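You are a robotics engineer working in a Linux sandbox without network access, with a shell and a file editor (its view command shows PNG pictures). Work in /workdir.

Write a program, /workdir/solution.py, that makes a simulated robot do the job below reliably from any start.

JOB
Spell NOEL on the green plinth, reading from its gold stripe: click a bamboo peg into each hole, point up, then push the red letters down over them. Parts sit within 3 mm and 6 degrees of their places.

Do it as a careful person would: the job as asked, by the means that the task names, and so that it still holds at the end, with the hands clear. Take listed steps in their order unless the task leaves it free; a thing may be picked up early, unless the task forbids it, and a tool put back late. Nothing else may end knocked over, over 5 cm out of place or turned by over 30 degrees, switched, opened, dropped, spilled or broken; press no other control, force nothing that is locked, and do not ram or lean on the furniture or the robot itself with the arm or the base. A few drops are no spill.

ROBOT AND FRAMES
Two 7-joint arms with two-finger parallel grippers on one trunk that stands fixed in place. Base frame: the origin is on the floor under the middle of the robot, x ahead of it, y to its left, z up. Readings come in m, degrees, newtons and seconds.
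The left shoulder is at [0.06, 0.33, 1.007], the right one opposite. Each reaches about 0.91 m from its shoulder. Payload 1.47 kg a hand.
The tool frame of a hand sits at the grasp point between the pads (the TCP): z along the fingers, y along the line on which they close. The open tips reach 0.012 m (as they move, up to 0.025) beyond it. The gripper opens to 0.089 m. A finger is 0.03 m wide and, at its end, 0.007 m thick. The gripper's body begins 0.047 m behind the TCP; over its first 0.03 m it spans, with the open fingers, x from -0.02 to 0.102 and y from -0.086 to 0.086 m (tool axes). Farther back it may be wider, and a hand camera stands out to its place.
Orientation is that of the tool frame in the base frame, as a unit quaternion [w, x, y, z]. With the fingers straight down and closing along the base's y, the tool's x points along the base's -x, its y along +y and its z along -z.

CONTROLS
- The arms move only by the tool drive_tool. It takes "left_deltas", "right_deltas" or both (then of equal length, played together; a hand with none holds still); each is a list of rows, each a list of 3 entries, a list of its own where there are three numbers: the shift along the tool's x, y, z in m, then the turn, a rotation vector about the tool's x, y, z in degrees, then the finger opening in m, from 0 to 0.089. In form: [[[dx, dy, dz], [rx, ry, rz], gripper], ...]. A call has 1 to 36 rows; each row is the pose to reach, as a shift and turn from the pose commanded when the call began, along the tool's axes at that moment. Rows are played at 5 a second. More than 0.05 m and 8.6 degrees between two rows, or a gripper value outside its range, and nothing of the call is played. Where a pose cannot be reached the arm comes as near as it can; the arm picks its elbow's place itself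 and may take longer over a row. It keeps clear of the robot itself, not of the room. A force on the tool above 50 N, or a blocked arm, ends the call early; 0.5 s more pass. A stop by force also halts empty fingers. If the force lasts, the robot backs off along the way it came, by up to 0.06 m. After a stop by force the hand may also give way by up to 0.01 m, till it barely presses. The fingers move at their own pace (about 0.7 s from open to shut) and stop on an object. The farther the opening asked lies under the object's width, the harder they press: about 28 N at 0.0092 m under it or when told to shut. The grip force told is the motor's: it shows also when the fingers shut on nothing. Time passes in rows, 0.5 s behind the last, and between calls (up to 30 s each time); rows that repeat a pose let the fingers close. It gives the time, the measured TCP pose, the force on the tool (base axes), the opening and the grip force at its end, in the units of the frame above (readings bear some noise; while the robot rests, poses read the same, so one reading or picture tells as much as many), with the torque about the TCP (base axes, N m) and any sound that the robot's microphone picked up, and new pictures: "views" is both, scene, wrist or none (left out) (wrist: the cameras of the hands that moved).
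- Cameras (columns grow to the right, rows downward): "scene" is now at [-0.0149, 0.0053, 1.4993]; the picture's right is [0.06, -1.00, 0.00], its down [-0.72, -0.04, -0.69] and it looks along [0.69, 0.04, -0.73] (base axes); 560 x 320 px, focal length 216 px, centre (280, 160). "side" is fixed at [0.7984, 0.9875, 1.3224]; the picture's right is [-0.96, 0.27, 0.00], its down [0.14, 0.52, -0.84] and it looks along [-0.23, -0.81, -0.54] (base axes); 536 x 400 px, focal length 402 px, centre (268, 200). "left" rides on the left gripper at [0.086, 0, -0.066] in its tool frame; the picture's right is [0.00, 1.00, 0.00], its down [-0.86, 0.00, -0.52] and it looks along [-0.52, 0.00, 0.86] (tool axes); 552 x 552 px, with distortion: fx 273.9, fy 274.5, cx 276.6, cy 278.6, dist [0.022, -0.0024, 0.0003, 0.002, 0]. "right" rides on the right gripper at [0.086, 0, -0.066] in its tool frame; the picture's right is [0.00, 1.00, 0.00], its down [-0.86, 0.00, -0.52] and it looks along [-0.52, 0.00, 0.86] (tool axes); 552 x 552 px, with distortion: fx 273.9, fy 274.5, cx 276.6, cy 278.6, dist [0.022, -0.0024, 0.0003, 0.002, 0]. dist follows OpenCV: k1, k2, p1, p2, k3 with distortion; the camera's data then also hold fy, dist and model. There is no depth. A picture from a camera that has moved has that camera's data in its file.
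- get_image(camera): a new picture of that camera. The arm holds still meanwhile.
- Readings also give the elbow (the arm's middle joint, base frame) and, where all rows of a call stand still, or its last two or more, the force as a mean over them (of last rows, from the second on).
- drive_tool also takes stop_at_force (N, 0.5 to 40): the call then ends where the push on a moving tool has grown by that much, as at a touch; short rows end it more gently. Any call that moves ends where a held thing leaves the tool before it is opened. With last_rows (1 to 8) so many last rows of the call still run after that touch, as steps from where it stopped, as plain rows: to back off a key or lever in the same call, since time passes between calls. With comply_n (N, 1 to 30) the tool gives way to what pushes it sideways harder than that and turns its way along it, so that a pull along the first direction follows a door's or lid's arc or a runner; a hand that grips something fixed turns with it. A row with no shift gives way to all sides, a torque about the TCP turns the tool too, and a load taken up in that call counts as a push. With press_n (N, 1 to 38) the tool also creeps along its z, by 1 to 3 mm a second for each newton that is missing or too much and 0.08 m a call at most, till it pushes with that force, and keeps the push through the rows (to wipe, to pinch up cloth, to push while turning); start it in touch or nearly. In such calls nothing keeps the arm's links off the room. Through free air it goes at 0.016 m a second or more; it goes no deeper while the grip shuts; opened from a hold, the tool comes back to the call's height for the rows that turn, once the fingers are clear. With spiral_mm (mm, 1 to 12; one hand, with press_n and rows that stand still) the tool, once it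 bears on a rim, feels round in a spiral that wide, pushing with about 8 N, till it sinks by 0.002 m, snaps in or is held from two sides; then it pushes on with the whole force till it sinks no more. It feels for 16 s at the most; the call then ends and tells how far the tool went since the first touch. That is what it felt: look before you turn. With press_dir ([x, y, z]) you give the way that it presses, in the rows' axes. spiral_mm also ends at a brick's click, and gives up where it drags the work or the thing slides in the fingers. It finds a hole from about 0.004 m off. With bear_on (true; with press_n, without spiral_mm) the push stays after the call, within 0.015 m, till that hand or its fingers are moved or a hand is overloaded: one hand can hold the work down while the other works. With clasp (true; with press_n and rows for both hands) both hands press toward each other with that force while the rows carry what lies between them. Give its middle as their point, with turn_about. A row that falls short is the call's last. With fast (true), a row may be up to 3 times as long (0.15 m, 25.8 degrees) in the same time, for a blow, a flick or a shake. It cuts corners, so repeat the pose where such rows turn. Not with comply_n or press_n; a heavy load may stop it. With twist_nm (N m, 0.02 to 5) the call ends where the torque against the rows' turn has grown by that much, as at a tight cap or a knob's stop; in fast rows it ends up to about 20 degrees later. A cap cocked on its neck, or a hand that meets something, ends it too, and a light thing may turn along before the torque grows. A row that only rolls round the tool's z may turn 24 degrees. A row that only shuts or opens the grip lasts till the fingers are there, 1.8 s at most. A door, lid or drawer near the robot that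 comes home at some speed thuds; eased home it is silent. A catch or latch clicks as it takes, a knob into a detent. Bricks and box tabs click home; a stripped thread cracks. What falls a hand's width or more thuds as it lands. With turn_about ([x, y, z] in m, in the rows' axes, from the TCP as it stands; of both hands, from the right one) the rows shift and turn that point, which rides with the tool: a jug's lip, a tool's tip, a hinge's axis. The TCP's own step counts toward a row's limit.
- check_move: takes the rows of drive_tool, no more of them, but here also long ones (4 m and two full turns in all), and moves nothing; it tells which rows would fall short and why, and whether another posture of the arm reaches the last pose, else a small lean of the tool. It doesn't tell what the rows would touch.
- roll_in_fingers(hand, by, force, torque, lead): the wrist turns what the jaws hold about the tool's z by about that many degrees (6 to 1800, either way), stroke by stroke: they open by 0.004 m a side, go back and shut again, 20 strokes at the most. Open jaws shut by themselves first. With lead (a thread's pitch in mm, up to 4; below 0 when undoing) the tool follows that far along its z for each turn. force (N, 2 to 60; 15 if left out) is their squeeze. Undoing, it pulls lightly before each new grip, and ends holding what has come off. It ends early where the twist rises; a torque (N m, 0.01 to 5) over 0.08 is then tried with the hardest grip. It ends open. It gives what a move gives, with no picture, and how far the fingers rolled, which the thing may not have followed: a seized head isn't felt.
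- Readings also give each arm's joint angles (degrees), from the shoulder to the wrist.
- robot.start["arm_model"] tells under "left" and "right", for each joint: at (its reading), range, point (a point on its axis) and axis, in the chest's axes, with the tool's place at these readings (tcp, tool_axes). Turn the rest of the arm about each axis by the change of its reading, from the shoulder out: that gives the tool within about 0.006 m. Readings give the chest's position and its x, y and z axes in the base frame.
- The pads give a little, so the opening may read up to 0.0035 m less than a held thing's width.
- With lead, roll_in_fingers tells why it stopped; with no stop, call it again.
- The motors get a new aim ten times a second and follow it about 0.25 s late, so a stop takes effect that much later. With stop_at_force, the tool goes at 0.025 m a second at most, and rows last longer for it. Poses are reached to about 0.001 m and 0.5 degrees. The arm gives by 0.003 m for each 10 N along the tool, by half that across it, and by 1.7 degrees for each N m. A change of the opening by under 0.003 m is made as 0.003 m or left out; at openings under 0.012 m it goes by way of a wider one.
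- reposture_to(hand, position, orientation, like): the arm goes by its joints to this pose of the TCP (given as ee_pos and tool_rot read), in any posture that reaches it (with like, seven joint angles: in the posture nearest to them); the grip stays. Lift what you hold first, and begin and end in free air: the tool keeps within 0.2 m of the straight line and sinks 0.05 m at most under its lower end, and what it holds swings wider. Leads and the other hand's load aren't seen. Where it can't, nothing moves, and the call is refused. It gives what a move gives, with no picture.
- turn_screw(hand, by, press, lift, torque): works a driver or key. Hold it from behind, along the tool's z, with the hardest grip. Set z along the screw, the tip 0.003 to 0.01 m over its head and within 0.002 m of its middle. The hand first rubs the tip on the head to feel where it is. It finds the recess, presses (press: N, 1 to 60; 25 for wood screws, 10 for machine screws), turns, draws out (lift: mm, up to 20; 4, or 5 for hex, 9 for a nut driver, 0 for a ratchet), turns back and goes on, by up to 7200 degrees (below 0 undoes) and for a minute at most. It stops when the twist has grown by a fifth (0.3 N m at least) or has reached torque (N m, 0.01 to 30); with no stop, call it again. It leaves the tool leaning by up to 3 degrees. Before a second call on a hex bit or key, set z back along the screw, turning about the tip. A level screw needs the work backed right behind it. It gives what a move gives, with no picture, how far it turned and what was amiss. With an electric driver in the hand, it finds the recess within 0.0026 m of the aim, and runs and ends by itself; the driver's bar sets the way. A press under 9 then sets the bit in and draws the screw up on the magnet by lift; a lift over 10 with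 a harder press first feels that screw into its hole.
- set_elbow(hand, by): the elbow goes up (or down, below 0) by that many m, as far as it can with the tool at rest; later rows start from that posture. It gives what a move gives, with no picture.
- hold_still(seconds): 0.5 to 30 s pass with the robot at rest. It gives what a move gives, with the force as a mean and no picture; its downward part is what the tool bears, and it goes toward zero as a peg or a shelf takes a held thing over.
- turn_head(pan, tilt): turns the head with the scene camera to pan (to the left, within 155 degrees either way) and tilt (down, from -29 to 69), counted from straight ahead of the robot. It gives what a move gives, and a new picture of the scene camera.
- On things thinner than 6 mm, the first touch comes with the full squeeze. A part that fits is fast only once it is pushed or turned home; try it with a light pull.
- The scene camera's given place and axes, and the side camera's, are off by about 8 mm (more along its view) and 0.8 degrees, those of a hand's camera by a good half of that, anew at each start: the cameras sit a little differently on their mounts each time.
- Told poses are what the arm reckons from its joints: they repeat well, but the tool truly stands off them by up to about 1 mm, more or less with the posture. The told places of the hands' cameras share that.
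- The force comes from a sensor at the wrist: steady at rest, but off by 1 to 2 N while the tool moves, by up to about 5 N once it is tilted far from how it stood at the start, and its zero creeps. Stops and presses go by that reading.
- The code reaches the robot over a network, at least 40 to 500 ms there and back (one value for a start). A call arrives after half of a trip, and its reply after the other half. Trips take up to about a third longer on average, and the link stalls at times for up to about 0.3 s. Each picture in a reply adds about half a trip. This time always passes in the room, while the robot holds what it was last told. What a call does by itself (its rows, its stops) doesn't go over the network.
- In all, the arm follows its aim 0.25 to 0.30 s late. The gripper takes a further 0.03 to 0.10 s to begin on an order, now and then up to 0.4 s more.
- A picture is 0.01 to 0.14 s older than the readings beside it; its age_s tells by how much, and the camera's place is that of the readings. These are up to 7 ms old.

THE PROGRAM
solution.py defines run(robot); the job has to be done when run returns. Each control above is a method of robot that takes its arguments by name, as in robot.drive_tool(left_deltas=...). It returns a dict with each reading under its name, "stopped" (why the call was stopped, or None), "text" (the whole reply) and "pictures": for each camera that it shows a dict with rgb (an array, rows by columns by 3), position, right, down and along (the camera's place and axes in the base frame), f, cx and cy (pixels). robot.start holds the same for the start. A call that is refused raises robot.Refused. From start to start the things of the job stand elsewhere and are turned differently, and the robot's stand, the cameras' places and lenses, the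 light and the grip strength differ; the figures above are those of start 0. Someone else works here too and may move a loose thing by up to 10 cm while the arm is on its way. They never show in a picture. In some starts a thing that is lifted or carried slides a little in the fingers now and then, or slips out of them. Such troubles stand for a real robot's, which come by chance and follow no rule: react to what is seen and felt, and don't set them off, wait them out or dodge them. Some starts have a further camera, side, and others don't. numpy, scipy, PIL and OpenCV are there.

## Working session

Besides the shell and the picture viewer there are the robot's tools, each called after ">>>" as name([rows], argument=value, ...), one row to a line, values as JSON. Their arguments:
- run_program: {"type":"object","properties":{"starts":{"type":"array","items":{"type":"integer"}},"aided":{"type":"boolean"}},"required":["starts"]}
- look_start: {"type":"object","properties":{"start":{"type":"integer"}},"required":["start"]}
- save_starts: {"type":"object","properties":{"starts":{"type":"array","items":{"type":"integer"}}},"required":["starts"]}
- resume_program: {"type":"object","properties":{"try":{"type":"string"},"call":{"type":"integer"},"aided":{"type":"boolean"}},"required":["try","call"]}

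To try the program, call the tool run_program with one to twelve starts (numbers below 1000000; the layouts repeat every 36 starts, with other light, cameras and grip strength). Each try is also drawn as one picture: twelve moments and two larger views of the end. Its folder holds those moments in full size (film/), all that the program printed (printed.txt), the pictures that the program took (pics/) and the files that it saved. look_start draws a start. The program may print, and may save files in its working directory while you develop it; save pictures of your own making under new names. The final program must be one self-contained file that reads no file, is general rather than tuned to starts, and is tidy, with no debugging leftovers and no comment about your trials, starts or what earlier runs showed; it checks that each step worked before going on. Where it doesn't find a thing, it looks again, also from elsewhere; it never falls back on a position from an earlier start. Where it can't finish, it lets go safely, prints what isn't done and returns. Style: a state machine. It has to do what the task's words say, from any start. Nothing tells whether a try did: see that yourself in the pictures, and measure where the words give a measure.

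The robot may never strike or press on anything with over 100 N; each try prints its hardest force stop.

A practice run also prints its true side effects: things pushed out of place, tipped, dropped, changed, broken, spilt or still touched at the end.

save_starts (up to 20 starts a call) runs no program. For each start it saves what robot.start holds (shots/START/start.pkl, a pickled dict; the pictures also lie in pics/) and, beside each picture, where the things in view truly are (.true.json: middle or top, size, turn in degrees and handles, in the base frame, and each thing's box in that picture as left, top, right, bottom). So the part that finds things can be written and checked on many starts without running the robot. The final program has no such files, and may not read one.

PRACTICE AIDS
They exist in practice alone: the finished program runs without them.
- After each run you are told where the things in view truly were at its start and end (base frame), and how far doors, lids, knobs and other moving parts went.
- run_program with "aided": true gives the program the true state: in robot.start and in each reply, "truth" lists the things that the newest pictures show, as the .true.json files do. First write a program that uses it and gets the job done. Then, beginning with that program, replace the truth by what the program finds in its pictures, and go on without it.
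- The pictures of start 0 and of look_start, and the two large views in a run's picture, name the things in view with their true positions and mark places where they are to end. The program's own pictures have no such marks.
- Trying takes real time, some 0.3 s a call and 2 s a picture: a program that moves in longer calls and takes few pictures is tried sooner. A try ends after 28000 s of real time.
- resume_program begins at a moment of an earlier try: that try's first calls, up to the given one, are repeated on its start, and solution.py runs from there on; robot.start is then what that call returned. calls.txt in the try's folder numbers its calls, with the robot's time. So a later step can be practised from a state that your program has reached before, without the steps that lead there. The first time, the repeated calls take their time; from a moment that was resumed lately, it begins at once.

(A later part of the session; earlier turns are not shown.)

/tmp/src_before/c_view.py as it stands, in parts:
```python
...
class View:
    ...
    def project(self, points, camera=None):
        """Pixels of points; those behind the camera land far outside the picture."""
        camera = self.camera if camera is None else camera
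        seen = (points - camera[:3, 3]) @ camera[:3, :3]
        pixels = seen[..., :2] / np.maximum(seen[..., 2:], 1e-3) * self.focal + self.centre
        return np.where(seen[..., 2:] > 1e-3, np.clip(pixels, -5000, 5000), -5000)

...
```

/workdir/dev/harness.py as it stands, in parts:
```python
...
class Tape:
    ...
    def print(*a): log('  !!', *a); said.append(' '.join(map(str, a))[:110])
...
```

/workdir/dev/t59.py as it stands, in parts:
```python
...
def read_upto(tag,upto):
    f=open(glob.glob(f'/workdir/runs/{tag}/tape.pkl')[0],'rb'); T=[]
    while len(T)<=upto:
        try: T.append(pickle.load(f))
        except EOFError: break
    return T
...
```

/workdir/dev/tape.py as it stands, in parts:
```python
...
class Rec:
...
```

View /tmp/a.png

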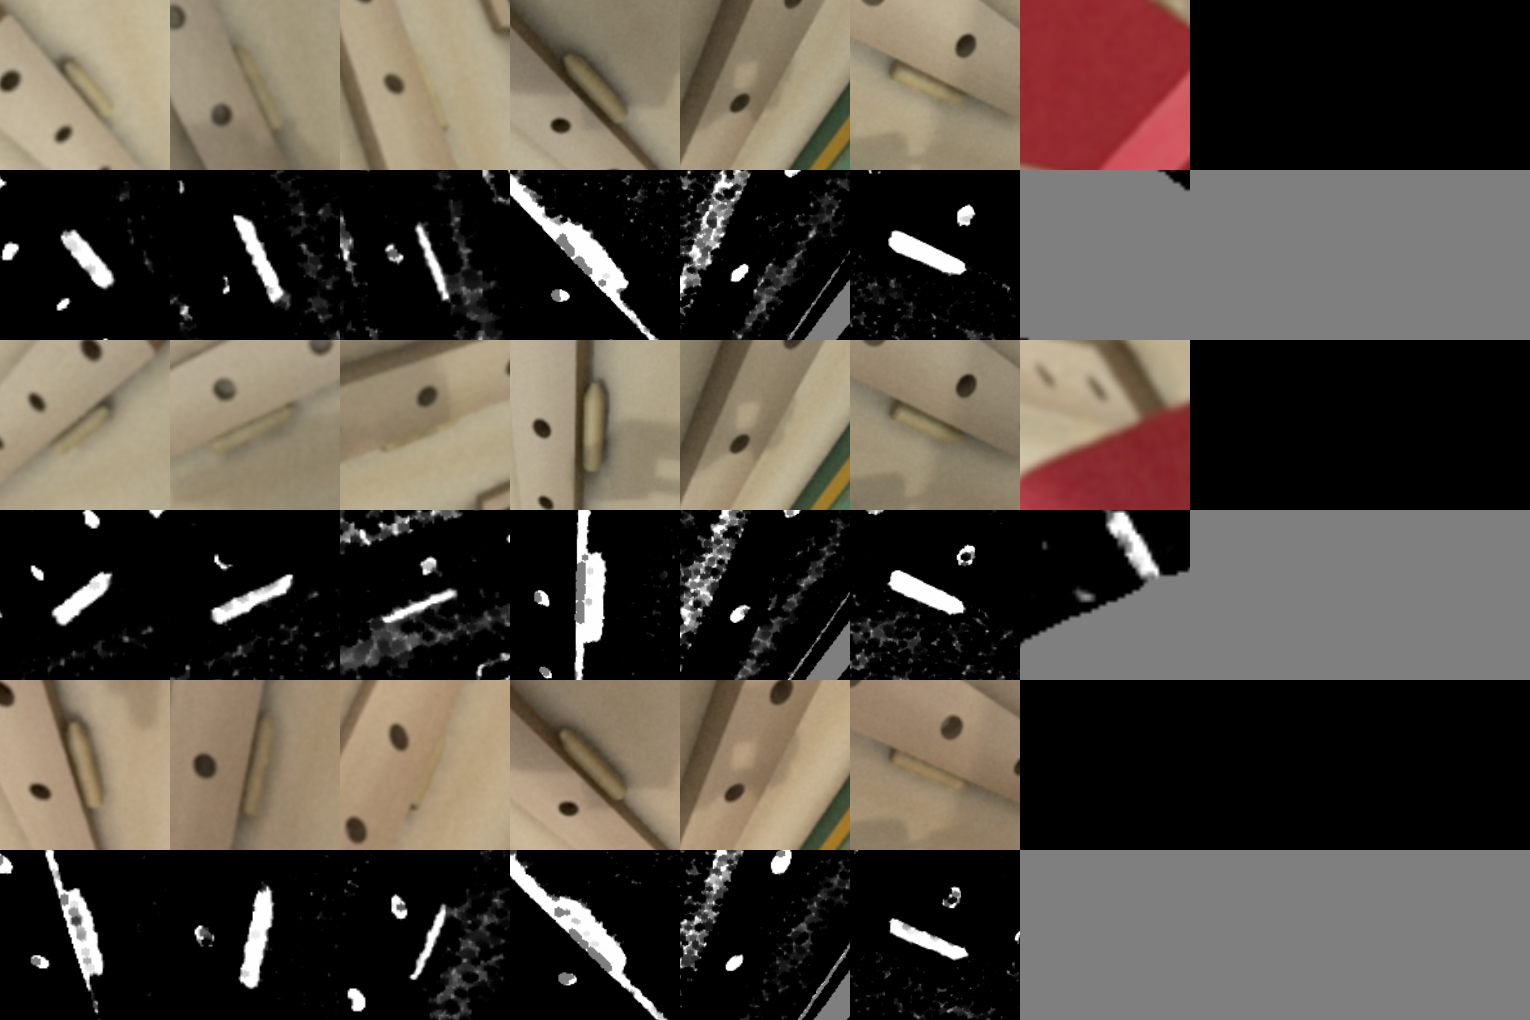

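>>> run_program(starts=[3,20,1,2,4,7,8,9,14,16,17,28], aided=true)

```text
start 3: the program ran to its end; ended at 979 s after 512 calls; force stops 0; side effects: none; picture: runs/037_start3/film.png
truly, at the start (base frame, m): tall letter n middle [0.54, -0.29, 0.807], turned -107.0 degrees; tall letter o middle [0.686, 0.391, 0.807], turned -52.0 degrees; tall letter e middle [0.647, -0.29, 0.807], turned -50.0 degrees; tall letter l middle [0.586, 0.301, 0.807], turned -95.0 degrees; bamboo peg middle [0.525, 0.15, 0.771], turned -90.0 degrees; bamboo peg middle [0.525, 0.11, 0.771], turned -90.0 degrees; bamboo peg middle [0.525, 0.07, 0.771], turned -90.0 degrees; bamboo peg middle [0.525, 0.03, 0.771], turned -90.0 degrees; bamboo peg middle [0.525, -0.01, 0.771], turned -90.0 degrees; bamboo peg middle [0.525, -0.05, 0.771], turned -90.0 degrees; bamboo peg middle [0.525, -0.09, 0.771], turned -90.0 degrees; sign kit board middle [0.585, 0.03, 0.752], turned -90.0 degrees; sign plinth middle [0.645, 0.03, 0.764], turned -90.0 degrees
truly, at the end (base frame, m): tall letter n middle [0.54, -0.29, 0.807], turned -107.0 degrees; tall letter o middle [0.686, 0.391, 0.807], turned -52.0 degrees; tall letter e middle [0.519, -0.206, 0.807], turned -31.0 degrees; tall letter l middle [0.586, 0.301, 0.807], turned -95.0 degrees; bamboo peg middle [0.645, 0.177, 0.776], turned -88.0 degrees; bamboo peg middle [0.645, 0.127, 0.776], turned -88.0 degrees; bamboo peg middle [0.645, 0.07, 0.776], turned -142.0 degrees; bamboo peg middle [0.613, -0.258, 0.756], turned 151.0 degrees; bamboo peg middle [0.645, 0.008, 0.776], turned -91.0 degrees; bamboo peg middle [0.645, -0.024, 0.776], turned -120.0 degrees; bamboo peg middle [0.645, -0.072, 0.776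], turned -90.0 degrees
truly, parts that move: second pink pin box lid turns from 0 (shut) to 95 (open) degrees: -0 at the start, -0 to -0 on the way, -0 at the end
t=979 calls=512 CARRY: forced drop | CARRY: forced drop | The peg is not where it was. | The peg is not where it was. | The peg is not where it was. | The peg is not where it was. | The peg is not where it was. | Not done: no peg is clicked into hole 7; the N is not on its pegs; the O is not on its pegs; the E is not on i

start 20: the program ran to its end; ended at 822 s after 392 calls; force stops 0; side effects: none; picture: runs/037_start20/film.png
truly, at the start (base frame, m): tall letter n middle [0.544, -0.188, 0.807], turned 10.0 degrees; tall letter o middle [0.488, 0.295, 0.807], turned -32.0 degrees; tall letter e middle [0.469, -0.268, 0.807], turned 98.0 degrees; tall letter l middle [0.633, 0.27, 0.807], turned 152.0 degrees; bamboo peg middle [0.475, 0.15, 0.771], turned -90.0 degrees; bamboo peg middle [0.475, 0.11, 0.771], turned -90.0 degrees; bamboo peg middle [0.475, 0.07, 0.771], turned -90.0 degrees; bamboo peg middle [0.475, 0.03, 0.771], turned -90.0 degrees; bamboo peg middle [0.475, -0.01, 0.771], turned -90.0 degrees; bamboo peg middle [0.475, -0.05, 0.771], turned -90.0 degrees; bamboo peg middle [0.475, -0.09, 0.771], turned -90.0 degrees; sign kit board middle [0.535, 0.03, 0.752], turned -90.0 degrees; sign plinth middle [0.595, 0.03, 0.764], turned -90.0 degrees; foam letter b middle [0.783, 0.006, 0.761], turned 171.0 degrees; number one template middle [0.802, 0.216, 0.74], turned -90.0 degrees
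truly, at the end (base frame, m): tall letter n middle [0.544, -0.188, 0.807], turned 10.0 degrees; tall letter o middle [0.488, 0.295, 0.807], turned -32.0 degrees; tall letter e middle [0.469, -0.268, 0.807], turned 98.0 degrees; tall letter l middle [0.633, 0.27, 0.807], turned 152.0 degrees; bamboo peg middle [0.595, 0.179, 0.776], turned -88.0 degrees; bamboo peg middle [0.595, 0.129, 0.776], turned -88.0 degrees; bamboo peg middle [0.595, 0.072, 0.776], turned -171.0 degrees; bamboo peg middle [0.595, 0.01, 0.776], turned 109.0 degrees; bamboo peg middle [0.594, -0.022, 0.776], turned -89.0 degrees; bamboo peg middle [0.594, -0.07, 0.776], turned -90.0 degrees; bamboo peg middle [0.594, -0.111, 0.776], turned -91.0 degrees
truly, parts that move: second pink pin box lid turns from 0 (shut) to 95 (open) degrees: -0 at the start, -0 to -0 on the way, -0 at the end
t=822 calls=392 CARRY: forced drop | CARRY: forced drop | The peg is not where it was. | Not done: the N is not on its pegs; the O is not on its pegs; the E is not on its pegs; the L is not on its pe

start 1: the program ran to its end; ended at 721 s after 385 calls; force stops 0; side effects: none; picture: runs/037_start1/film.png
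truly, at the start (base frame, m): tall letter n middle [0.724, -0.32, 0.807], turned 9.0 degrees; tall letter o middle [0.692, 0.259, 0.807], turned 171.0 degrees; tall letter e middle [0.606, -0.282, 0.807], turned 152.0 degrees; tall letter l middle [0.584, 0.381, 0.807], turned 149.0 degrees; bamboo peg middle [0.625, 0.15, 0.771], turned -90.0 degrees; bamboo peg middle [0.625, 0.11, 0.771], turned -90.0 degrees; bamboo peg middle [0.625, 0.07, 0.771], turned -90.0 degrees; bamboo peg middle [0.625, 0.03, 0.771], turned -90.0 degrees; bamboo peg middle [0.625, -0.01, 0.771], turned -90.0 degrees; bamboo peg middle [0.625, -0.05, 0.771], turned -90.0 degrees; bamboo peg middle [0.625, -0.09, 0.771], turned -90.0 degrees
truly, at the end (base frame, m): tall letter n middle [0.724, -0.32, 0.807], turned 9.0 degrees; tall letter o middle [0.692, 0.259, 0.807], turned 171.0 degrees; tall letter e middle [0.606, -0.282, 0.807], turned 152.0 degrees; tall letter l middle [0.584, 0.381, 0.807], turned 149.0 degrees; bamboo peg middle [0.746, 0.179, 0.776], turned -73.0 degrees; bamboo peg middle [0.746, 0.129, 0.776], turned -85.0 degrees; bamboo peg middle [0.746, -0.111, 0.776], turned 180.0 degrees; bamboo peg middle [0.746, -0.07, 0.776], turned 77.0 degrees; bamboo peg middle [0.746, 0.072, 0.776], turned -73.0 degrees; bamboo peg middle [0.746, 0.01, 0.776], turned -89.0 degrees; bamboo peg middle [0.746, -0.022, 0.776], turned -90.0 degrees
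truly, parts that move: second pink pin box lid turns from 0 (shut) to 95 (open) degrees: -0 at the start, -0 to -0 on the way, -0 at the end
t=721 calls=385 CARRY: forced drop | CARRY: forced drop | The peg is not where it was. | Not done: the N is not on its pegs; the O is not on its pegs; the E is not on its pegs; the L is not on its pe

start 2: the program ran to its end; ended at 569 s after 337 calls; force stops 0; side effects: none; picture: runs/037_start2/film.png
truly, at the start (base frame, m): tall letter n middle [0.488, -0.346, 0.807], turned 132.0 degrees; tall letter o middle [0.561, 0.326, 0.807], turned 79.0 degrees; tall letter e middle [0.625, -0.249, 0.807], turned -139.0 degrees; tall letter l middle [0.552, 0.243, 0.807], turned 174.0 degrees; bamboo peg middle [0.475, 0.1, 0.771], turned -90.0 degrees; bamboo peg middle [0.475, 0.06, 0.771], turned -90.0 degrees; bamboo peg middle [0.475, 0.02, 0.771], turned -90.0 degrees; bamboo peg middle [0.475, -0.02, 0.771], turned -90.0 degrees; bamboo peg middle [0.475, -0.06, 0.771], turned -90.0 degrees; bamboo peg middle [0.475, -0.1, 0.771], turned -90.0 degrees; bamboo peg middle [0.475, -0.14, 0.771], turned -90.0 degrees; sign plinth middle [0.595, -0.02, 0.764], turned -90.0 degrees; sign kit board middle [0.535, -0.02, 0.752], turned -90.0 degrees; foam letter b middle [0.783, -0.044, 0.761], turned 171.0 degrees; number one template middle [0.803, 0.166, 0.74], turned -90.0 degrees; set square middle [0.786, 0.091, 0.741], turned -178.0 degrees
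truly, at the end (base frame, m): tall letter n middle [0.488, -0.346, 0.807], turned 132.0 degrees; tall letter o middle [0.561, 0.326, 0.807], turned 79.0 degrees; tall letter e middle [0.625, -0.249, 0.807], turned -139.0 degrees; tall letter l middle [0.552, 0.243, 0.807], turned 174.0 degrees; bamboo peg middle [0.596, 0.129, 0.776], turned -89.0 degrees; bamboo peg middle [0.596, 0.079, 0.776], turned -90.0 degrees; bamboo peg middle [0.594, -0.161, 0.776], turned -135.0 degrees; bamboo peg middle [0.595, 0.022, 0.776], turned -134.0 degrees; bamboo peg middle [0.595, -0.04, 0.776], turned -91.0 degrees; bamboo peg middle [0.595, -0.072, 0.776], turned -89.0 degrees; bamboo peg middle [0.595, -0.12, 0.776], turned -91.0 degrees
truly, parts that move: second pink pin box lid turns from 0 (shut) to 95 (open) degrees: -0 at the start, -0 to -0 on the way, -0 at the end
t=569 calls=337 CARRY: the left hand did not get there (stopped in row 7 (left hand): the held thing left the tool; the comman | CARRY: forced drop | Not done: the N is not on its pegs; the O is not on its pegs; the E is not on its pegs; the L is not on its pe

start 4: the program ran to its end; ended at 818 s after 436 calls; force stops 0; side effects: none; picture: runs/037_start4/film.png
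truly, at the start (base frame, m): tall letter n middle [0.441, 0.011, 0.807], turned -166.0 degrees; tall letter o middle [0.587, 0.404, 0.807], turned 41.0 degrees; tall letter e middle [0.569, -0.058, 0.807], turned 18.0 degrees; tall letter l middle [0.601, 0.472, 0.807], turned 9.0 degrees; bamboo peg middle [0.475, 0.3, 0.771], turned -90.0 degrees; bamboo peg middle [0.475, 0.26, 0.771], turned -90.0 degrees; bamboo peg middle [0.475, 0.22, 0.771], turned -90.0 degrees; bamboo peg middle [0.475, 0.18, 0.771], turned -90.0 degrees; bamboo peg middle [0.475, 0.14, 0.771], turned -90.0 degrees; bamboo peg middle [0.475, 0.1, 0.771], turned -90.0 degrees; bamboo peg middle [0.475, 0.06, 0.771], turned -90.0 degrees; sign kit board middle [0.535, 0.18, 0.752], turned -90.0 degrees; sign plinth middle [0.595, 0.18, 0.764], turned -90.0 degrees
truly, at the end (base frame, m): tall letter n middle [0.441, 0.011, 0.807], turned -166.0 degrees; tall letter o middle [0.587, 0.404, 0.807], turned 41.0 degrees; tall letter e middle [0.569, -0.058, 0.807], turned 18.0 degrees; tall letter l middle [0.601, 0.472, 0.807], turned 9.0 degrees; bamboo peg middle [0.596, 0.329, 0.776], turned -76.0 degrees; bamboo peg middle [0.596, 0.279, 0.776], turned -90.0 degrees; bamboo peg middle [0.595, 0.222, 0.776], turned -99.0 degrees; bamboo peg middle [0.595, 0.16, 0.776], turned -101.0 degrees; bamboo peg middle [0.595, 0.128, 0.776], turned -89.0 degrees; bamboo peg middle [0.595, 0.08, 0.776], turned -89.0 degrees; bamboo peg middle [0.595, 0.039, 0.776], turned -91.0 degrees
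t=818 calls=436 CARRY: forced drop | CARRY: forced drop | The L has been moved. | The L has been moved. | The L has been moved. | The L has been moved. | Not done: the N is not on its pegs; the O is not on its pegs; the E is not on its pegs; the L is not on its pe

start 7: the program ran to its end; ended at 635 s after 349 calls; force stops 0; side effects: none; picture: runs/037_start7/film.png
truly, at the start (base frame, m): tall letter n middle [0.47, 0.16, 0.807], turned 82.0 degrees; tall letter o middle [0.682, 0.457, 0.807], turned 72.0 degrees; tall letter e middle [0.665, -0.047, 0.807], turned -166.0 degrees; tall letter l middle [0.53, 0.472, 0.807], turned -19.0 degrees; bamboo peg middle [0.525, 0.3, 0.771], turned -90.0 degrees; bamboo peg middle [0.525, 0.26, 0.771], turned -90.0 degrees; bamboo peg middle [0.525, 0.22, 0.771], turned -90.0 degrees; bamboo peg middle [0.525, 0.18, 0.771], turned -90.0 degrees; bamboo peg middle [0.525, 0.14, 0.771], turned -90.0 degrees; bamboo peg middle [0.525, 0.1, 0.771], turned -90.0 degrees; bamboo peg middle [0.525, 0.06, 0.771], turned -90.0 degrees; sign kit board middle [0.585, 0.18, 0.752], turned -90.0 degrees; sign plinth middle [0.645, 0.18, 0.764], turned -90.0 degrees
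truly, at the end (base frame, m): tall letter n middle [0.47, 0.16, 0.807], turned 82.0 degrees; tall letter o middle [0.682, 0.457, 0.807], turned 72.0 degrees; tall letter e middle [0.665, -0.047, 0.807], turned -166.0 degrees; tall letter l middle [0.53, 0.472, 0.807], turned -19.0 degrees; bamboo peg middle [0.646, 0.329, 0.776], turned -90.0 degrees; bamboo peg middle [0.646, 0.279, 0.776], turned -90.0 degrees; bamboo peg middle [0.645, 0.128, 0.776], turned -47.0 degrees; bamboo peg middle [0.645, 0.08, 0.776], turned 180.0 degrees; bamboo peg middle [0.645, 0.222, 0.776], turned -74.0 degrees; bamboo peg middle [0.645, 0.16, 0.776], turned -88.0 degrees; bamboo peg middle [0.645, 0.039, 0.776], turned -89.0 degrees
t=635 calls=349 CARRY: forced drop | CARRY: forced drop | Not done: the N is not on its pegs; the O is not on its pegs; the E is not on its pegs; the L is not on its pe

start 8: the program ran to its end; ended at 695 s after 391 calls; force stops 0; side effects: none; picture: runs/037_start8/film.png
truly, at the start (base frame, m): tall letter n middle [0.493, -0.049, 0.807], turned -139.0 degrees; tall letter o middle [0.469, 0.479, 0.807], turned 91.0 degrees; tall letter e middle [0.664, -0.1, 0.807], turned 130.0 degrees; tall letter l middle [0.535, 0.494, 0.807], turned 75.0 degrees; bamboo peg middle [0.525, 0.3, 0.771], turned -90.0 degrees; bamboo peg middle [0.525, 0.26, 0.771], turned -90.0 degrees; bamboo peg middle [0.525, 0.22, 0.771], turned -90.0 degrees; bamboo peg middle [0.525, 0.18, 0.771], turned -90.0 degrees; bamboo peg middle [0.525, 0.14, 0.771], turned -90.0 degrees; bamboo peg middle [0.525, 0.1, 0.771], turned -90.0 degrees; bamboo peg middle [0.525, 0.06, 0.771], turned -90.0 degrees; sign kit board middle [0.585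, 0.18, 0.752], turned -90.0 degrees; sign plinth middle [0.645, 0.18, 0.764], turned -90.0 degrees
truly, at the end (base frame, m): tall letter n middle [0.493, -0.049, 0.807], turned -139.0 degrees; tall letter o middle [0.469, 0.479, 0.807], turned 91.0 degrees; tall letter e middle [0.664, -0.1, 0.807], turned 130.0 degrees; tall letter l middle [0.535, 0.494, 0.807], turned 75.0 degrees; bamboo peg middle [0.645, 0.328, 0.776], turned -89.0 degrees; bamboo peg middle [0.645, 0.278, 0.776], turned -89.0 degrees; bamboo peg middle [0.645, 0.222, 0.776], turned -64.0 degrees; bamboo peg middle [0.645, 0.08, 0.776], turned 60.0 degrees; bamboo peg middle [0.645, 0.16, 0.776], turned -88.0 degrees; bamboo peg middle [0.645, 0.128, 0.776], turned -88.0 degrees; bamboo peg middle [0.645, 0.039, 0.776], turned -89.0 degrees
t=694 calls=391 CARRY: forced drop | CARRY: forced drop | GRIP: the fingers shut to 0 mm | Not done: the N is not on its pegs; the O is not on its pegs; the E is not on its pegs; the L is not on its pe

start 9: the program ran to its end; ended at 649 s after 364 calls; force stops 0; side effects: none; picture: runs/037_start9/film.png
truly, at the start (base frame, m): tall letter n middle [0.544, -0.202, 0.807], turned -53.0 degrees; tall letter o middle [0.74, 0.248, 0.807], turned -19.0 degrees; tall letter e middle [0.656, -0.231, 0.807], turned 171.0 degrees; tall letter l middle [0.56, 0.288, 0.807], turned 171.0 degrees; bamboo peg middle [0.575, 0.15, 0.771], turned -90.0 degrees; bamboo peg middle [0.575, 0.11, 0.771], turned -90.0 degrees; bamboo peg middle [0.575, 0.07, 0.771], turned -90.0 degrees; bamboo peg middle [0.575, 0.03, 0.771], turned -90.0 degrees; bamboo peg middle [0.575, -0.01, 0.771], turned -90.0 degrees; bamboo peg middle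 [0.575, -0.05, 0.771], turned -90.0 degrees; bamboo peg middle [0.575, -0.09, 0.771], turned -90.0 degrees; sign kit board middle [0.635, 0.03, 0.752], turned -90.0 degrees; sign plinth middle [0.695, 0.03, 0.764], turned -90.0 degrees; foam number three middle [0.908, -0.255, 0.762], turned 114.0 degrees; round template middle [0.904, -0.238, 0.74], turned -90.0 degrees
truly, at the end (base frame, m): tall letter n middle [0.544, -0.202, 0.807], turned -53.0 degrees; tall letter o middle [0.74, 0.248, 0.807], turned -19.0 degrees; tall letter e middle [0.656, -0.231, 0.807], turned 171.0 degrees; tall letter l middle [0.56, 0.288, 0.807], turned 171.0 degrees; bamboo peg middle [0.696, 0.179, 0.776], turned -88.0 degrees; bamboo peg middle [0.696, 0.129, 0.776], turned -90.0 degrees; bamboo peg middle [0.696, 0.072, 0.776], turned -89.0 degrees; bamboo peg middle [0.696, 0.01, 0.776], turned -29.0 degrees; bamboo peg middle [0.696, -0.022, 0.776], turned -88.0 degrees; bamboo peg middle [0.696, -0.07, 0.776], turned -76.0 degrees; bamboo peg middle [0.696, -0.111, 0.776], turned -91.0 degrees
truly, parts that move: second pink pin box lid turns from 0 (shut) to 95 (open) degrees: -0 at the start, -0 to -0 on the way, -0 at the end
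t=649 calls=364 CARRY: the left hand did not get there (stopped in row 5 (left hand): the held thing left the tool; the comman | CARRY: forced drop | The peg is not where it was. | Not done: the N is not on its pegs; the O is not on its pegs; the E is not on its pegs; the L is not on its pe

start 14: the program ran to its end; ended at 762 s after 350 calls; force stops 0; side effects: none; picture: runs/037_start14/film.png
truly, at the start (base frame, m): tall letter n middle [0.546, -0.24, 0.807], turned 149.0 degrees; tall letter o middle [0.459, 0.292, 0.807], turned -11.0 degrees; tall letter e middle [0.527, -0.316, 0.807], turned -146.0 degrees; tall letter l middle [0.566, 0.222, 0.807], turned 117.0 degrees; bamboo peg middle [0.475, 0.1, 0.771], turned -90.0 degrees; bamboo peg middle [0.475, 0.06, 0.771], turned -90.0 degrees; bamboo peg middle [0.475, 0.02, 0.771], turned -90.0 degrees; bamboo peg middle [0.475, -0.02, 0.771], turned -90.0 degrees; bamboo peg middle [0.475, -0.06, 0.771], turned -90.0 degrees; bamboo peg middle [0.475, -0.1, 0.771], turned -90.0 degrees; bamboo peg middle [0.475, -0.14, 0.771], turned -90.0 degrees; sign kit board middle [0.535, -0.02, 0.752], turned -90.0 degrees; sign plinth middle [0.595, -0.02, 0.764], turned -90.0 degrees; letter x template middle [0.729, 0.343, 0.741], turned -90.0 degrees
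truly, at the end (base frame, m): tall letter n middle [0.546, -0.24, 0.807], turned 149.0 degrees; tall letter o middle [0.459, 0.292, 0.807], turned -11.0 degrees; tall letter e middle [0.527, -0.316, 0.807], turned -146.0 degrees; tall letter l middle [0.566, 0.222, 0.807], turned 117.0 degrees; bamboo peg middle [0.596, 0.129, 0.776], turned -74.0 degrees; bamboo peg middle [0.596, 0.079, 0.776], turned -90.0 degrees; bamboo peg middle [0.596, 0.022, 0.776], turned -103.0 degrees; bamboo peg middle [0.596, -0.04, 0.776], turned 27.0 degrees; bamboo peg middle [0.596, -0.072, 0.776], turned -86.0 degrees; bamboo peg middle [0.596, -0.12, 0.776], turned -90.0 degrees; bamboo peg middle [0.596, -0.161, 0.776], turned -91.0 degrees
truly, parts that move: second pink pin box lid turns from 0 (shut) to 95 (open) degrees: -0 at the start, -0 to -0 on the way, -0 at the end; first pink pin box lid turns from 0 (shut) to 95 (open) degrees: -0 at the start, -0 to -0 on the way, -0 at the end
t=762 calls=350 CARRY: forced drop | CARRY: forced drop | Not done: the N is not on its pegs; the O is not on its pegs; the E is not on its pegs; the L is not on its pe

start 16: the program ran to its end; ended at 710 s after 376 calls; force stops 0; side effects: none; picture: runs/037_start16/film.png
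truly, at the start (base frame, m): tall letter n middle [0.551, -0.051, 0.807], turned 95.0 degrees; tall letter o middle [0.573, 0.408, 0.807], turned -164.0 degrees; tall letter e middle [0.538, -0.164, 0.807], turned -5.0 degrees; tall letter l middle [0.53, 0.5, 0.807], turned -50.0 degrees; bamboo peg middle [0.525, 0.3, 0.771], turned -90.0 degrees; bamboo peg middle [0.525, 0.26, 0.771], turned -90.0 degrees; bamboo peg middle [0.525, 0.22, 0.771], turned -90.0 degrees; bamboo peg middle [0.525, 0.18, 0.771], turned -90.0 degrees; bamboo peg middle [0.525, 0.14, 0.771], turned -90.0 degrees; bamboo peg middle [0.525, 0.1, 0.771], turned -90.0 degrees; bamboo peg middle [0.525, 0.06, 0.771], turned -90.0 degrees; sign kit board middle [0.585, 0.18, 0.752], turned -90.0 degrees; sign plinth middle [0.645, 0.18, 0.764], turned -90.0 degrees
truly, at the end (base frame, m): tall letter n middle [0.551, -0.051, 0.807], turned 95.0 degrees; tall letter o middle [0.573, 0.408, 0.807], turned -164.0 degrees; tall letter e middle [0.538, -0.164, 0.807], turned -5.0 degrees; tall letter l middle [0.53, 0.5, 0.807], turned -50.0 degrees; bamboo peg middle [0.646, 0.329, 0.776], turned -105.0 degrees; bamboo peg middle [0.646, 0.279, 0.776], turned -104.0 degrees; bamboo peg middle [0.644, 0.039, 0.776], turned 30.0 degrees; bamboo peg middle [0.645, 0.222, 0.776], turned 60.0 degrees; bamboo peg middle [0.645, 0.16, 0.776], turned -89.0 degrees; bamboo peg middle [0.645, 0.128, 0.776], turned -45.0 degrees; bamboo peg middle [0.644, 0.08, 0.776], turned -89.0 degrees
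t=710 calls=376 CARRY: forced drop | CARRY: forced drop | The peg is not where it was. | Not done: the N is not on its pegs; the O is not on its pegs; the E is not on its pegs; the L is not on its pe

start 17: the program ran to its end; ended at 694 s after 368 calls; force stops 0; side effects: none; picture: runs/037_start17/film.png
truly, at the start (base frame, m): tall letter n middle [0.554, -0.312, 0.807], turned 85.0 degrees; tall letter o middle [0.498, 0.28, 0.807], turned -172.0 degrees; tall letter e middle [0.697, -0.256, 0.807], turned -33.0 degrees; tall letter l middle [0.527, 0.383, 0.807], turned -110.0 degrees; bamboo peg middle [0.525, 0.15, 0.771], turned -90.0 degrees; bamboo peg middle [0.525, 0.11, 0.771], turned -90.0 degrees; bamboo peg middle [0.525, 0.07, 0.771], turned -90.0 degrees; bamboo peg middle [0.525, 0.03, 0.771], turned -90.0 degrees; bamboo peg middle [0.525, -0.01, 0.771], turned -90.0 degrees; bamboo peg middle [0.525, -0.05, 0.771], turned -90.0 degrees; bamboo peg middle [0.525, -0.09, 0.771], turned -90.0 degrees; sign kit board middle [0.585, 0.03, 0.752], turned -90.0 degrees; sign plinth middle [0.645, 0.03, 0.764], turned -90.0 degrees
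truly, at the end (base frame, m): tall letter n middle [0.554, -0.312, 0.807], turned 85.0 degrees; tall letter o middle [0.498, 0.28, 0.807], turned -172.0 degrees; tall letter e middle [0.697, -0.256, 0.807], turned -33.0 degrees; tall letter l middle [0.527, 0.383, 0.807], turned -110.0 degrees; bamboo peg middle [0.645, 0.178, 0.776], turned -88.0 degrees; bamboo peg middle [0.645, 0.128, 0.776], turned -88.0 degrees; bamboo peg middle [0.645, 0.071, 0.776], turned -101.0 degrees; bamboo peg middle [0.645, 0.009, 0.776], turned 111.0 degrees; bamboo peg middle [0.645, -0.023, 0.776], turned -91.0 degrees; bamboo peg middle [0.644, -0.071, 0.776], turned -89.0 degrees; bamboo peg middle [0.644, -0.112, 0.776], turned -91.0 degrees
truly, parts that move: second pink pin box lid turns from 0 (shut) to 95 (open) degrees: -0 at the start, -0 to -0 on the way, -0 at the end
t=694 calls=368 CARRY: forced drop | CARRY: forced drop | The peg is not where it was. | Not done: the N is not on its pegs; the O is not on its pegs; the E is not on its pegs; the L is not on its pe

start 28: the program ran to its end; ended at 727 s after 396 calls; force stops 0; side effects: none; picture: runs/037_start28/film.png
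truly, at the start (base frame, m): tall letter n middle [0.547, -0.178, 0.807], turned 176.0 degrees; tall letter o middle [0.47, 0.28, 0.807], turned -89.0 degrees; tall letter e middle [0.698, -0.149, 0.807], turned 5.0 degrees; tall letter l middle [0.499, 0.439, 0.807], turned 4.0 degrees; bamboo peg middle [0.525, 0.25, 0.771], turned -90.0 degrees; bamboo peg middle [0.525, 0.21, 0.771], turned -90.0 degrees; bamboo peg middle [0.525, 0.17, 0.771], turned -90.0 degrees; bamboo peg middle [0.525, 0.13, 0.771], turned -90.0 degrees; bamboo peg middle [0.525, 0.09, 0.771], turned -90.0 degrees; bamboo peg middle [0.525, 0.05, 0.771], turned -90.0 degrees; bamboo peg middle [0.525, 0.01, 0.771], turned -90.0 degrees; sign kit board middle [0.585, 0.13, 0.752], turned -90.0 degrees; sign plinth middle [0.645, 0.13, 0.764], turned -90.0 degrees
truly, at the end (base frame, m): tall letter n middle [0.547, -0.178, 0.807], turned 176.0 degrees; tall letter o middle [0.47, 0.28, 0.807], turned -89.0 degrees; tall letter e middle [0.698, -0.149, 0.807], turned 5.0 degrees; tall letter l middle [0.499, 0.439, 0.807], turned 4.0 degrees; bamboo peg middle [0.644, 0.279, 0.776], turned -89.0 degrees; bamboo peg middle [0.644, 0.229, 0.776], turned -88.0 degrees; bamboo peg middle [0.644, 0.172, 0.776], turned -47.0 degrees; bamboo peg middle [0.644, 0.11, 0.776], turned -162.0 degrees; bamboo peg middle [0.644, 0.078, 0.776], turned -90.0 degrees; bamboo peg middle [0.644, 0.03, 0.776], turned -90.0 degrees; bamboo peg middle [0.644, -0.011, 0.776], turned -90.0 degrees
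t=727 calls=396 CARRY: forced drop | The peg is not where it was. | CARRY: forced drop | Not done: the N is not on its pegs; the O is not on its pegs; the E is not on its pegs; the L is not on its pe
```

```bash
cd /workdir; cat dev/pegflow.sh; H=90 bash dev/pegflow.sh 037 3 | cut -c1-260; grep -n "has been moved" -B6 -A3 runs/037_start4/log.txt | cut -c1-220 | head -70
```

```text
for s in "${@:2}"; do echo == $s; grep -E '!!|loose|MOVE|FIND_PEGS' runs/$1_start$s/log.txt | grep -v -E 'MOVE peg .* from \[-?[0-9]+\.0, (-120|-?0)\.0|CARRY: forced' | awk '/FIND_PEGS/{n++; next} {if(n) printf "(%d finds) ", n; n=0; print}' | sed -E 's/ +/ /g; s/lean [0-9]+ rows.*//; s/the [NOEL] is not on its pegs;?//g; s/MOVE peg//; s/\.[0-9]([],])/\1/g' | uniq | cut -c1-130 | head -${H:-16}; done
== 3
 !! FORCED DROP peg
(2 finds) loose [-83, -85, -20] heading 86 err [1, -0, 1] tilt 90/90 yaw -4.0
  left W 50/-95 > 39/-98 from [-83, -85, -20] to [-240, -125, 14] 
  left 15/-127 > 15/-121 from [-240, -120, 13] to [-41, 0, 26] 
 !! FORCED DROP peg
(2 finds) loose [-3, -96, -20] heading 96 err [-0, 1, 0] tilt 90/90 yaw 6.0
  right W 15/147 > 15/129 from [-3, -96, -20] to [223, -115, -20] 
  right W 50/-139 > 39/-146 from [221, -117, -20] to [240, -125, 14] 
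 !! The peg is not where it was.
(2 finds) loose [269, -23, -20] heading 59 err [-1, 2, 1] tilt 90/90 yaw 151.0
 MOVE E right 0/124 > 0/134 from [320, 2, 31] to [235, -125, 31] 
  right W 30/46 > 60/97 from [269, -23, -20] to [240, 10, 14] 
 !! The peg is not where it was.
(3 finds) loose [269, -21, -21] heading 61 err [0, 1, -0] tilt 90/90 yaw 151.0
  right W 30/47 > 60/97 from [269, -21, -20] to [240, 10, 14] 
 !! The peg is not where it was.
(3 finds) loose [270, -21, -21] heading 61 err [0, 1, -0] tilt 90/90 yaw 151.0
  right W 30/48 > 60/97 from [270, -21, -20] to [240, 10, 14] 
 !! The peg is not where it was.
(2 finds) loose [270, -22, -21] heading 62 err [0, 1, -0] tilt 89/90 yaw 151.0
  right W 30/48 > 60/97 from [270, -22, -20] to [240, 10, 14] 
 !! The peg is not where it was.
(13 finds) !! Not done: no peg is clicked into hole 7;    .
180-    locate_end [-0.3, 0.2, 0.1] 0.944
181-    loose [42.3, -60.6, -19.7] heading -40 err [0.8, 0.4, 0.7] tilt 90/90 yaw -130.0
182-403s [217] CHOOSE
183-    cpu 8.8
184-    MOVE peg left W 30/-17 > 60/-100 from [42.3, -60.6, -19.7] to [-240.0, -125.0, 14.0] lean 0 rows 14
185-403s [217] APPROACH
186:  !! The L has been moved.
187-418s [221] CHOOSE
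188-418s [221] FIND_LETTERS
189-    E [238.5, -25.6, 30.8] err [0.3, -0.1, 0.2] yaw 17/18.0 tilt 0/0
--
201-    O [-224.3, -8.3, 31.1] err [-0.2, 0.7, 0.5] yaw 42/41.0 tilt 0/0
202-    L [-292.1, 6.7, 30.8] err [0.7, 0.5, 0.3] yaw 9/9.0 tilt 0/0
203-447s [236] CHOOSE
204-    cpu 8.6
205-    MOVE peg left W 30/-17 > 60/-100 from [42.3, -60.6, -19.7] to [-240.0, -125.0, 14.0] lean 0 rows 14
206-447s [236] APPROACH
207:  !! The L has been moved.
208-462s [240] CHOOSE
209-462s [240] FIND_LETTERS
210-    E [238.5, -25.6, 30.8] err [0.3, -0.1, 0.2] yaw 17/18.0 tilt 0/0
--
222-    O [-224.3, -8.3, 31.1] err [-0.2, 0.7, 0.5] yaw 42/41.0 tilt 0/0
223-    L [-292.2, 6.7, 30.8] err [0.8, 0.6, 0.2] yaw 9/9.0 tilt 0/0
224-492s [259] CHOOSE
225-    cpu 8.6
226-    MOVE peg left W 30/-17 > 60/-100 from [42.3, -60.6, -19.7] to [-240.0, -125.0, 14.0] lean 0 rows 14
227-492s [259] APPROACH
228:  !! The L has been moved.
229-507s [263] CHOOSE
230-507s [263] FIND_LETTERS
231-    E [238.5, -25.6, 30.8] err [0.3, -0.1, 0.2] yaw 17/18.0 tilt 0/0
--
243-    O [-224.3, -8.3, 31.1] err [-0.2, 0.7, 0.5] yaw 42/41.0 tilt 0/0
244-    L [-292.0, 6.8, 30.9] err [0.9, 0.5, 0.3] yaw 9/9.0 tilt 0/0
245-536s [280] CHOOSE
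246-    cpu 8.6
247-    MOVE peg left W 30/-17 > 60/-100 from [42.3, -60.6, -19.7] to [-240.0, -125.0, 14.0] lean 0 rows 14
248-536s [280] APPROACH
249:  !! The L has been moved.
250-552s [284] CHOOSE
251-552s [284] FIND_LETTERS
252-    E [238.5, -25.6, 30.8] err [0.3, -0.1, 0.2] yaw 17/18.0 tilt 0/0
```

```bash
cd /workdir; grep -n -A75 "to \[240.0, -125.0, 14.0\]" runs/037_start3/log.txt | cut -c1-200 | head -130 | grep -v -E "^\S+\s+cpu"; cat dev/t59.py | head -60
```

```text
172:    MOVE peg right W 50/-139 > 39/-146 from [221.7, -117.4, -20.0] to [240.0, -125.0, 14.0] lean 0 rows 16
173-338s [199] APPROACH
174-    measure peg misfit 1.0 err [-95.0, 50.3, 1.3] tilt 90/90 yaw 151.0
175-  !! The peg is not where it was.
176-353s [205] CHOOSE
177-353s [205] FIND_PEGS
178-373s [215] CHOOSE
179-373s [215] FIND_PEGS
180-    locate_end [0.1, 1.1, -0.4] 0.968
181-    locate_end [-0.6, -0.1, -0.3] 0.875
182-    locate_end [-1.2, -1.5, 0.4] 0.825
183-    locate_end [0.5, 0.6, -0.2] 0.895
184-    locate_end [1.6, -5.1, -2.4] 0.000
185-    locate_end [1.6, -5.1, -2.4] 0.000
186-    locate_end [-1.3, 5.4, 1.9] 0.000
187-    locate_end [-1.3, 5.4, 1.9] 0.000
188-    loose [269.6, -23.9, -20.0] heading 59 err [-1.9, 2.4, 1.3] tilt 90/90 yaw 151.0
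189-373s [215] CHOOSE
190-    MOVE peg right 15/141 > 15/146 from [40.0, -120.0, 14.0] to [21.0, 0.0, 26.0] lean 0 rows 4
191-373s [215] APPROACH
192-    measure peg misfit 0.009 err [-0.1, 0.5, 1.3] tilt 0/0
193-380s [219] GRIP
194-    w 8.0
195-384s [221] CARRY
196-386s [222] CHECK_GRIP
197-386s [222] AIM_PEG
198-    locate_end [-0.5, 0.6, -0.6] 0.991
199-    locate_hole [-0.8, 1.8, 0.0] 0.940
200-    aimed err [0.4, -0.2, 1.2] tilt 0/0
201-386s [223] ENTER_HOLE
202-    [225] drive_tool {'stopped': 'row 14 (right hand): the force on the tool changed by as much as was asked; the'}
203-    depth 12.0   tool 15 err [0.2, -0.5, 1.4] tilt 0/0
204-394s [227] SINK_PEG
205-    depth 12.0   tool 15 err [0.2, -0.5, 1.4] tilt 0/0
206-394s [227] LET_GO
207-398s [230] CHOOSE
208-    MOVE peg right 0/149 > 0/149 from [21.0, 0.0, 26.0] to [21.0, 0.0, 20.0] lean 0 rows 1
209-398s [230] APPROACH
210-    measure peg misfit 0.0 err [0.1, 1.0, 1.9] tilt 0/0
211-400s [234] PRESS_PEG
212-    [236] drive_tool {'stopped': 'row 11 (right hand): the force on the tool changed by as much as was asked; the'}
213-    [237] drive_tool {'heard': 'snap'}
214-    depth 20.2 clicked thumb tool 0 err [-3.7, -1.0, 0.1] tilt 0/0
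215-412s [240] LET_GO
216-413s [241] CHOOSE
217-    MOVE peg right 15/128 > 15/102 from [80.0, -120.0, 14.0] to [53.0, 0.0, 26.0] lean 0 rows 5
218-413s [241] APPROACH
219-    measure peg misfit 0.003 err [-0.1, 0.5, 1.3] tilt 0/0
220-417s [245] GRIP
221-    w 8.0
222-422s [247] CARRY
223-424s [248] CHECK_GRIP
224-424s [248] AIM_PEG
225-    locate_end [0.6, 0.3, 0.3] 0.996
226-    locate_hole [-0.6, 2.2, 0.0] 0.935
227-    aimed err [-0.7, 0.2, 2.0] tilt 0/0
228-424s [249] ENTER_HOLE
229-    [251] drive_tool {'stopped': 'row 10 (right hand): the force on the tool changed by as much as was asked; the'}
230-    depth 10.5   tool 15 err [0.1, 0.7, 1.8] tilt 0/0
231-431s [253] SINK_PEG
232-    depth 10.5   tool 15 err [0.1, 0.7, 1.8] tilt 0/0
233-431s [253] LET_GO
234-434s [255] CHOOSE
235-    MOVE peg right 0/107 > 0/107 from [53.0, 0.0, 27.5] to [53.0, 0.0, 20.0] lean 0 rows 1
236-434s [255] APPROACH
237-    measure peg misfit 0.0 err [0.6, 0.9, 0.3] tilt 0/0
238-436s [259] PRESS_PEG
239-    [261] drive_tool {'stopped': 'row 10 (right hand): the force on the tool changed by as much as was asked; the'}
240-    [262] drive_tool {'heard': 'snap'}
241-    depth 20.0 clicked thumb tool 1 err [-2.6, -0.9, 0.3] tilt 1/1
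242-448s [265] LET_GO
243-450s [266] CHOOSE
244-    MOVE peg right 15/101 > 15/106 from [120.0, -120.0, 14.0] to [101.0, 0.0, 26.0] lean 0 rows 4
245-450s [266] APPROACH
246-    measure peg misfit 0.003 err [-0.2, 0.5, 1.3] tilt 0/0
247-453s [270] GRIP
from tape import *
import tape
def read_upto(tag,upto):
    f=open(glob.glob(f'/workdir/runs/{tag}/tape.pkl')[0],'rb'); T=[]
    while len(T)<=upto:
        try: T.append(pickle.load(f))
        except EOFError: break
    return T
if __name__=='__main__':
    tag=sys.argv[1]; ns=list(map(int,sys.argv[2:])); tape.read=lambda t:read_upto(t,max(ns))
    R=Rec(tag); ims=[]
    for n in ns:
        n=max(k for k in R.V if k<=n); v=R.V[n]; im=np.ascontiguousarray(v.rgb[...,::-1].clip(0,255).astype(np.uint8)); im[v.hidden]=im[v.hidden]*.6+[80,0,0]
        for k in LETTERS:
            f=R.letter(v,k)
            if f is not None:
                for piece in k.pieces:
                    p=v.project(apply(f,piece)); cv2.polylines(im,[cv2.convexHull(np.rint(p*16).astype(np.int32))],True,(255,255,0),1,cv2.LINE_AA,4)
        cv2.putText(im,str(n),(3,14),0,.5,(255,255,255),1); ims.append(im)
    cv2.imwrite('/tmp/a.png',np.vstack([np.hstack((ims+[ims[0]*0]*2)[i:i+min(3,len(ims))]) for i in range(0,len(ims),3)]))
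```

```bash
cd /workdir; grep -n -A14 "to \[240.0, 10.0, 14.0\]" runs/037_start3/log.txt | cut -c1-200 | head -42 | grep -v -E "^\S+\s+cpu"; cd dev; python3 t59.py 037_start4 221; cp /tmp/a.png /tmp/b.png
```

```text
287:    MOVE peg right W 30/46 > 60/97 from [269.6, -23.9, -20.0] to [240.0, 10.0, 14.0] lean 0 rows 17
288-525s [312] APPROACH
289-    measure peg misfit 0.656 err [2.4, 4.3, 1.3] tilt 90/90 yaw 151.0
290-  !! The peg is not where it was.
291-536s [315] CHOOSE
292-536s [315] FIND_PEGS
293-565s [330] CHOOSE
294-565s [330] FIND_PEGS
295-587s [340] CHOOSE
296-587s [340] FIND_PEGS
297-    locate_end [-0.4, -0.5, -0.5] 0.951
298-    locate_end [0.9, 1.3, 1.2] 0.983
299-    locate_end [0.8, 0.7, 1.0] 0.978
300-    locate_end [-0.3, -0.8, -0.9] 0.960
301-    locate_end [-0.1, 0.5, -0.1] 0.812
--
312:    MOVE peg right W 30/47 > 60/97 from [269.9, -21.8, -20.0] to [240.0, 10.0, 14.0] lean 0 rows 17
313-587s [340] APPROACH
314-    measure peg misfit 0.725 err [-2.0, 3.4, -0.1] tilt 90/90 yaw 151.0
315-  !! The peg is not where it was.
316-600s [344] CHOOSE
317-600s [344] FIND_PEGS
318-625s [356] CHOOSE
319-625s [356] FIND_PEGS
320-648s [366] CHOOSE
321-648s [366] FIND_PEGS
322-    locate_end [-0.2, -1.0, -0.8] 0.896
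323-    locate_end [0.9, 0.9, 1.0] 0.935
324-    locate_end [0.6, 0.5, 0.7] 0.974
325-    locate_end [-0.6, -1.1, -1.3] 0.956
326-    locate_end [-0.3, 0.2, -0.1] 0.810
--
337:    MOVE peg right W 30/48 > 60/97 from [270.1, -21.9, -20.0] to [240.0, 10.0, 14.0] lean 0 rows 17
338-648s [366] APPROACH
339-    measure peg misfit 0.606 err [0.3, 1.5, -0.1] tilt 90/90 yaw 151.0
340-  !! The peg is not where it was.
341-662s [371] CHOOSE
342-662s [371] FIND_PEGS
343-687s [383] CHOOSE
344-687s [383] FIND_PEGS
345-    locate_end [0.0, -0.3, -0.3] 0.979
346-    locate_end [-1.1, -1.8, -2.2] 0.963
```

```bash
cd /workdir/dev; cat > t76.py <<'E'
# whole picture and bamboo channel: t76.py TAG n
from t59 import *
tag,n=sys.argv[1],int(sys.argv[2]); tape.read=lambda t:read_upto(t,n)
R=Rec(tag); v=R.V[max(k for k in R.V if k<=n)]
im=np.ascontiguousarray(v.rgb[...,::-1].clip(0,255).astype(np.uint8)); ch=np.dstack([((v.bamboo+1)*127).astype(np.uint8)]*3)
for t in v.truth:
    if t['name']=='bamboo peg':
        for i in (im,ch): cv2.circle(i,np.rint(v.project(np.array(t['centre']))).astype(int).tolist(),3,(255,0,255),1)
print(v.carrier.board_yellow,v.carrier.board_warmth)
cv2.imwrite('/tmp/a.png',np.hstack([im,ch]))
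E
python3 t76.py 037_start3 315; python3 -c "
import cv2,numpy as np
cv2.imwrite('/tmp/a.png',np.hstack([cv2.imread('/tmp/a.png'),cv2.imread('/tmp/b.png')]))"
```

```text
0.29503185 0.14109495
```

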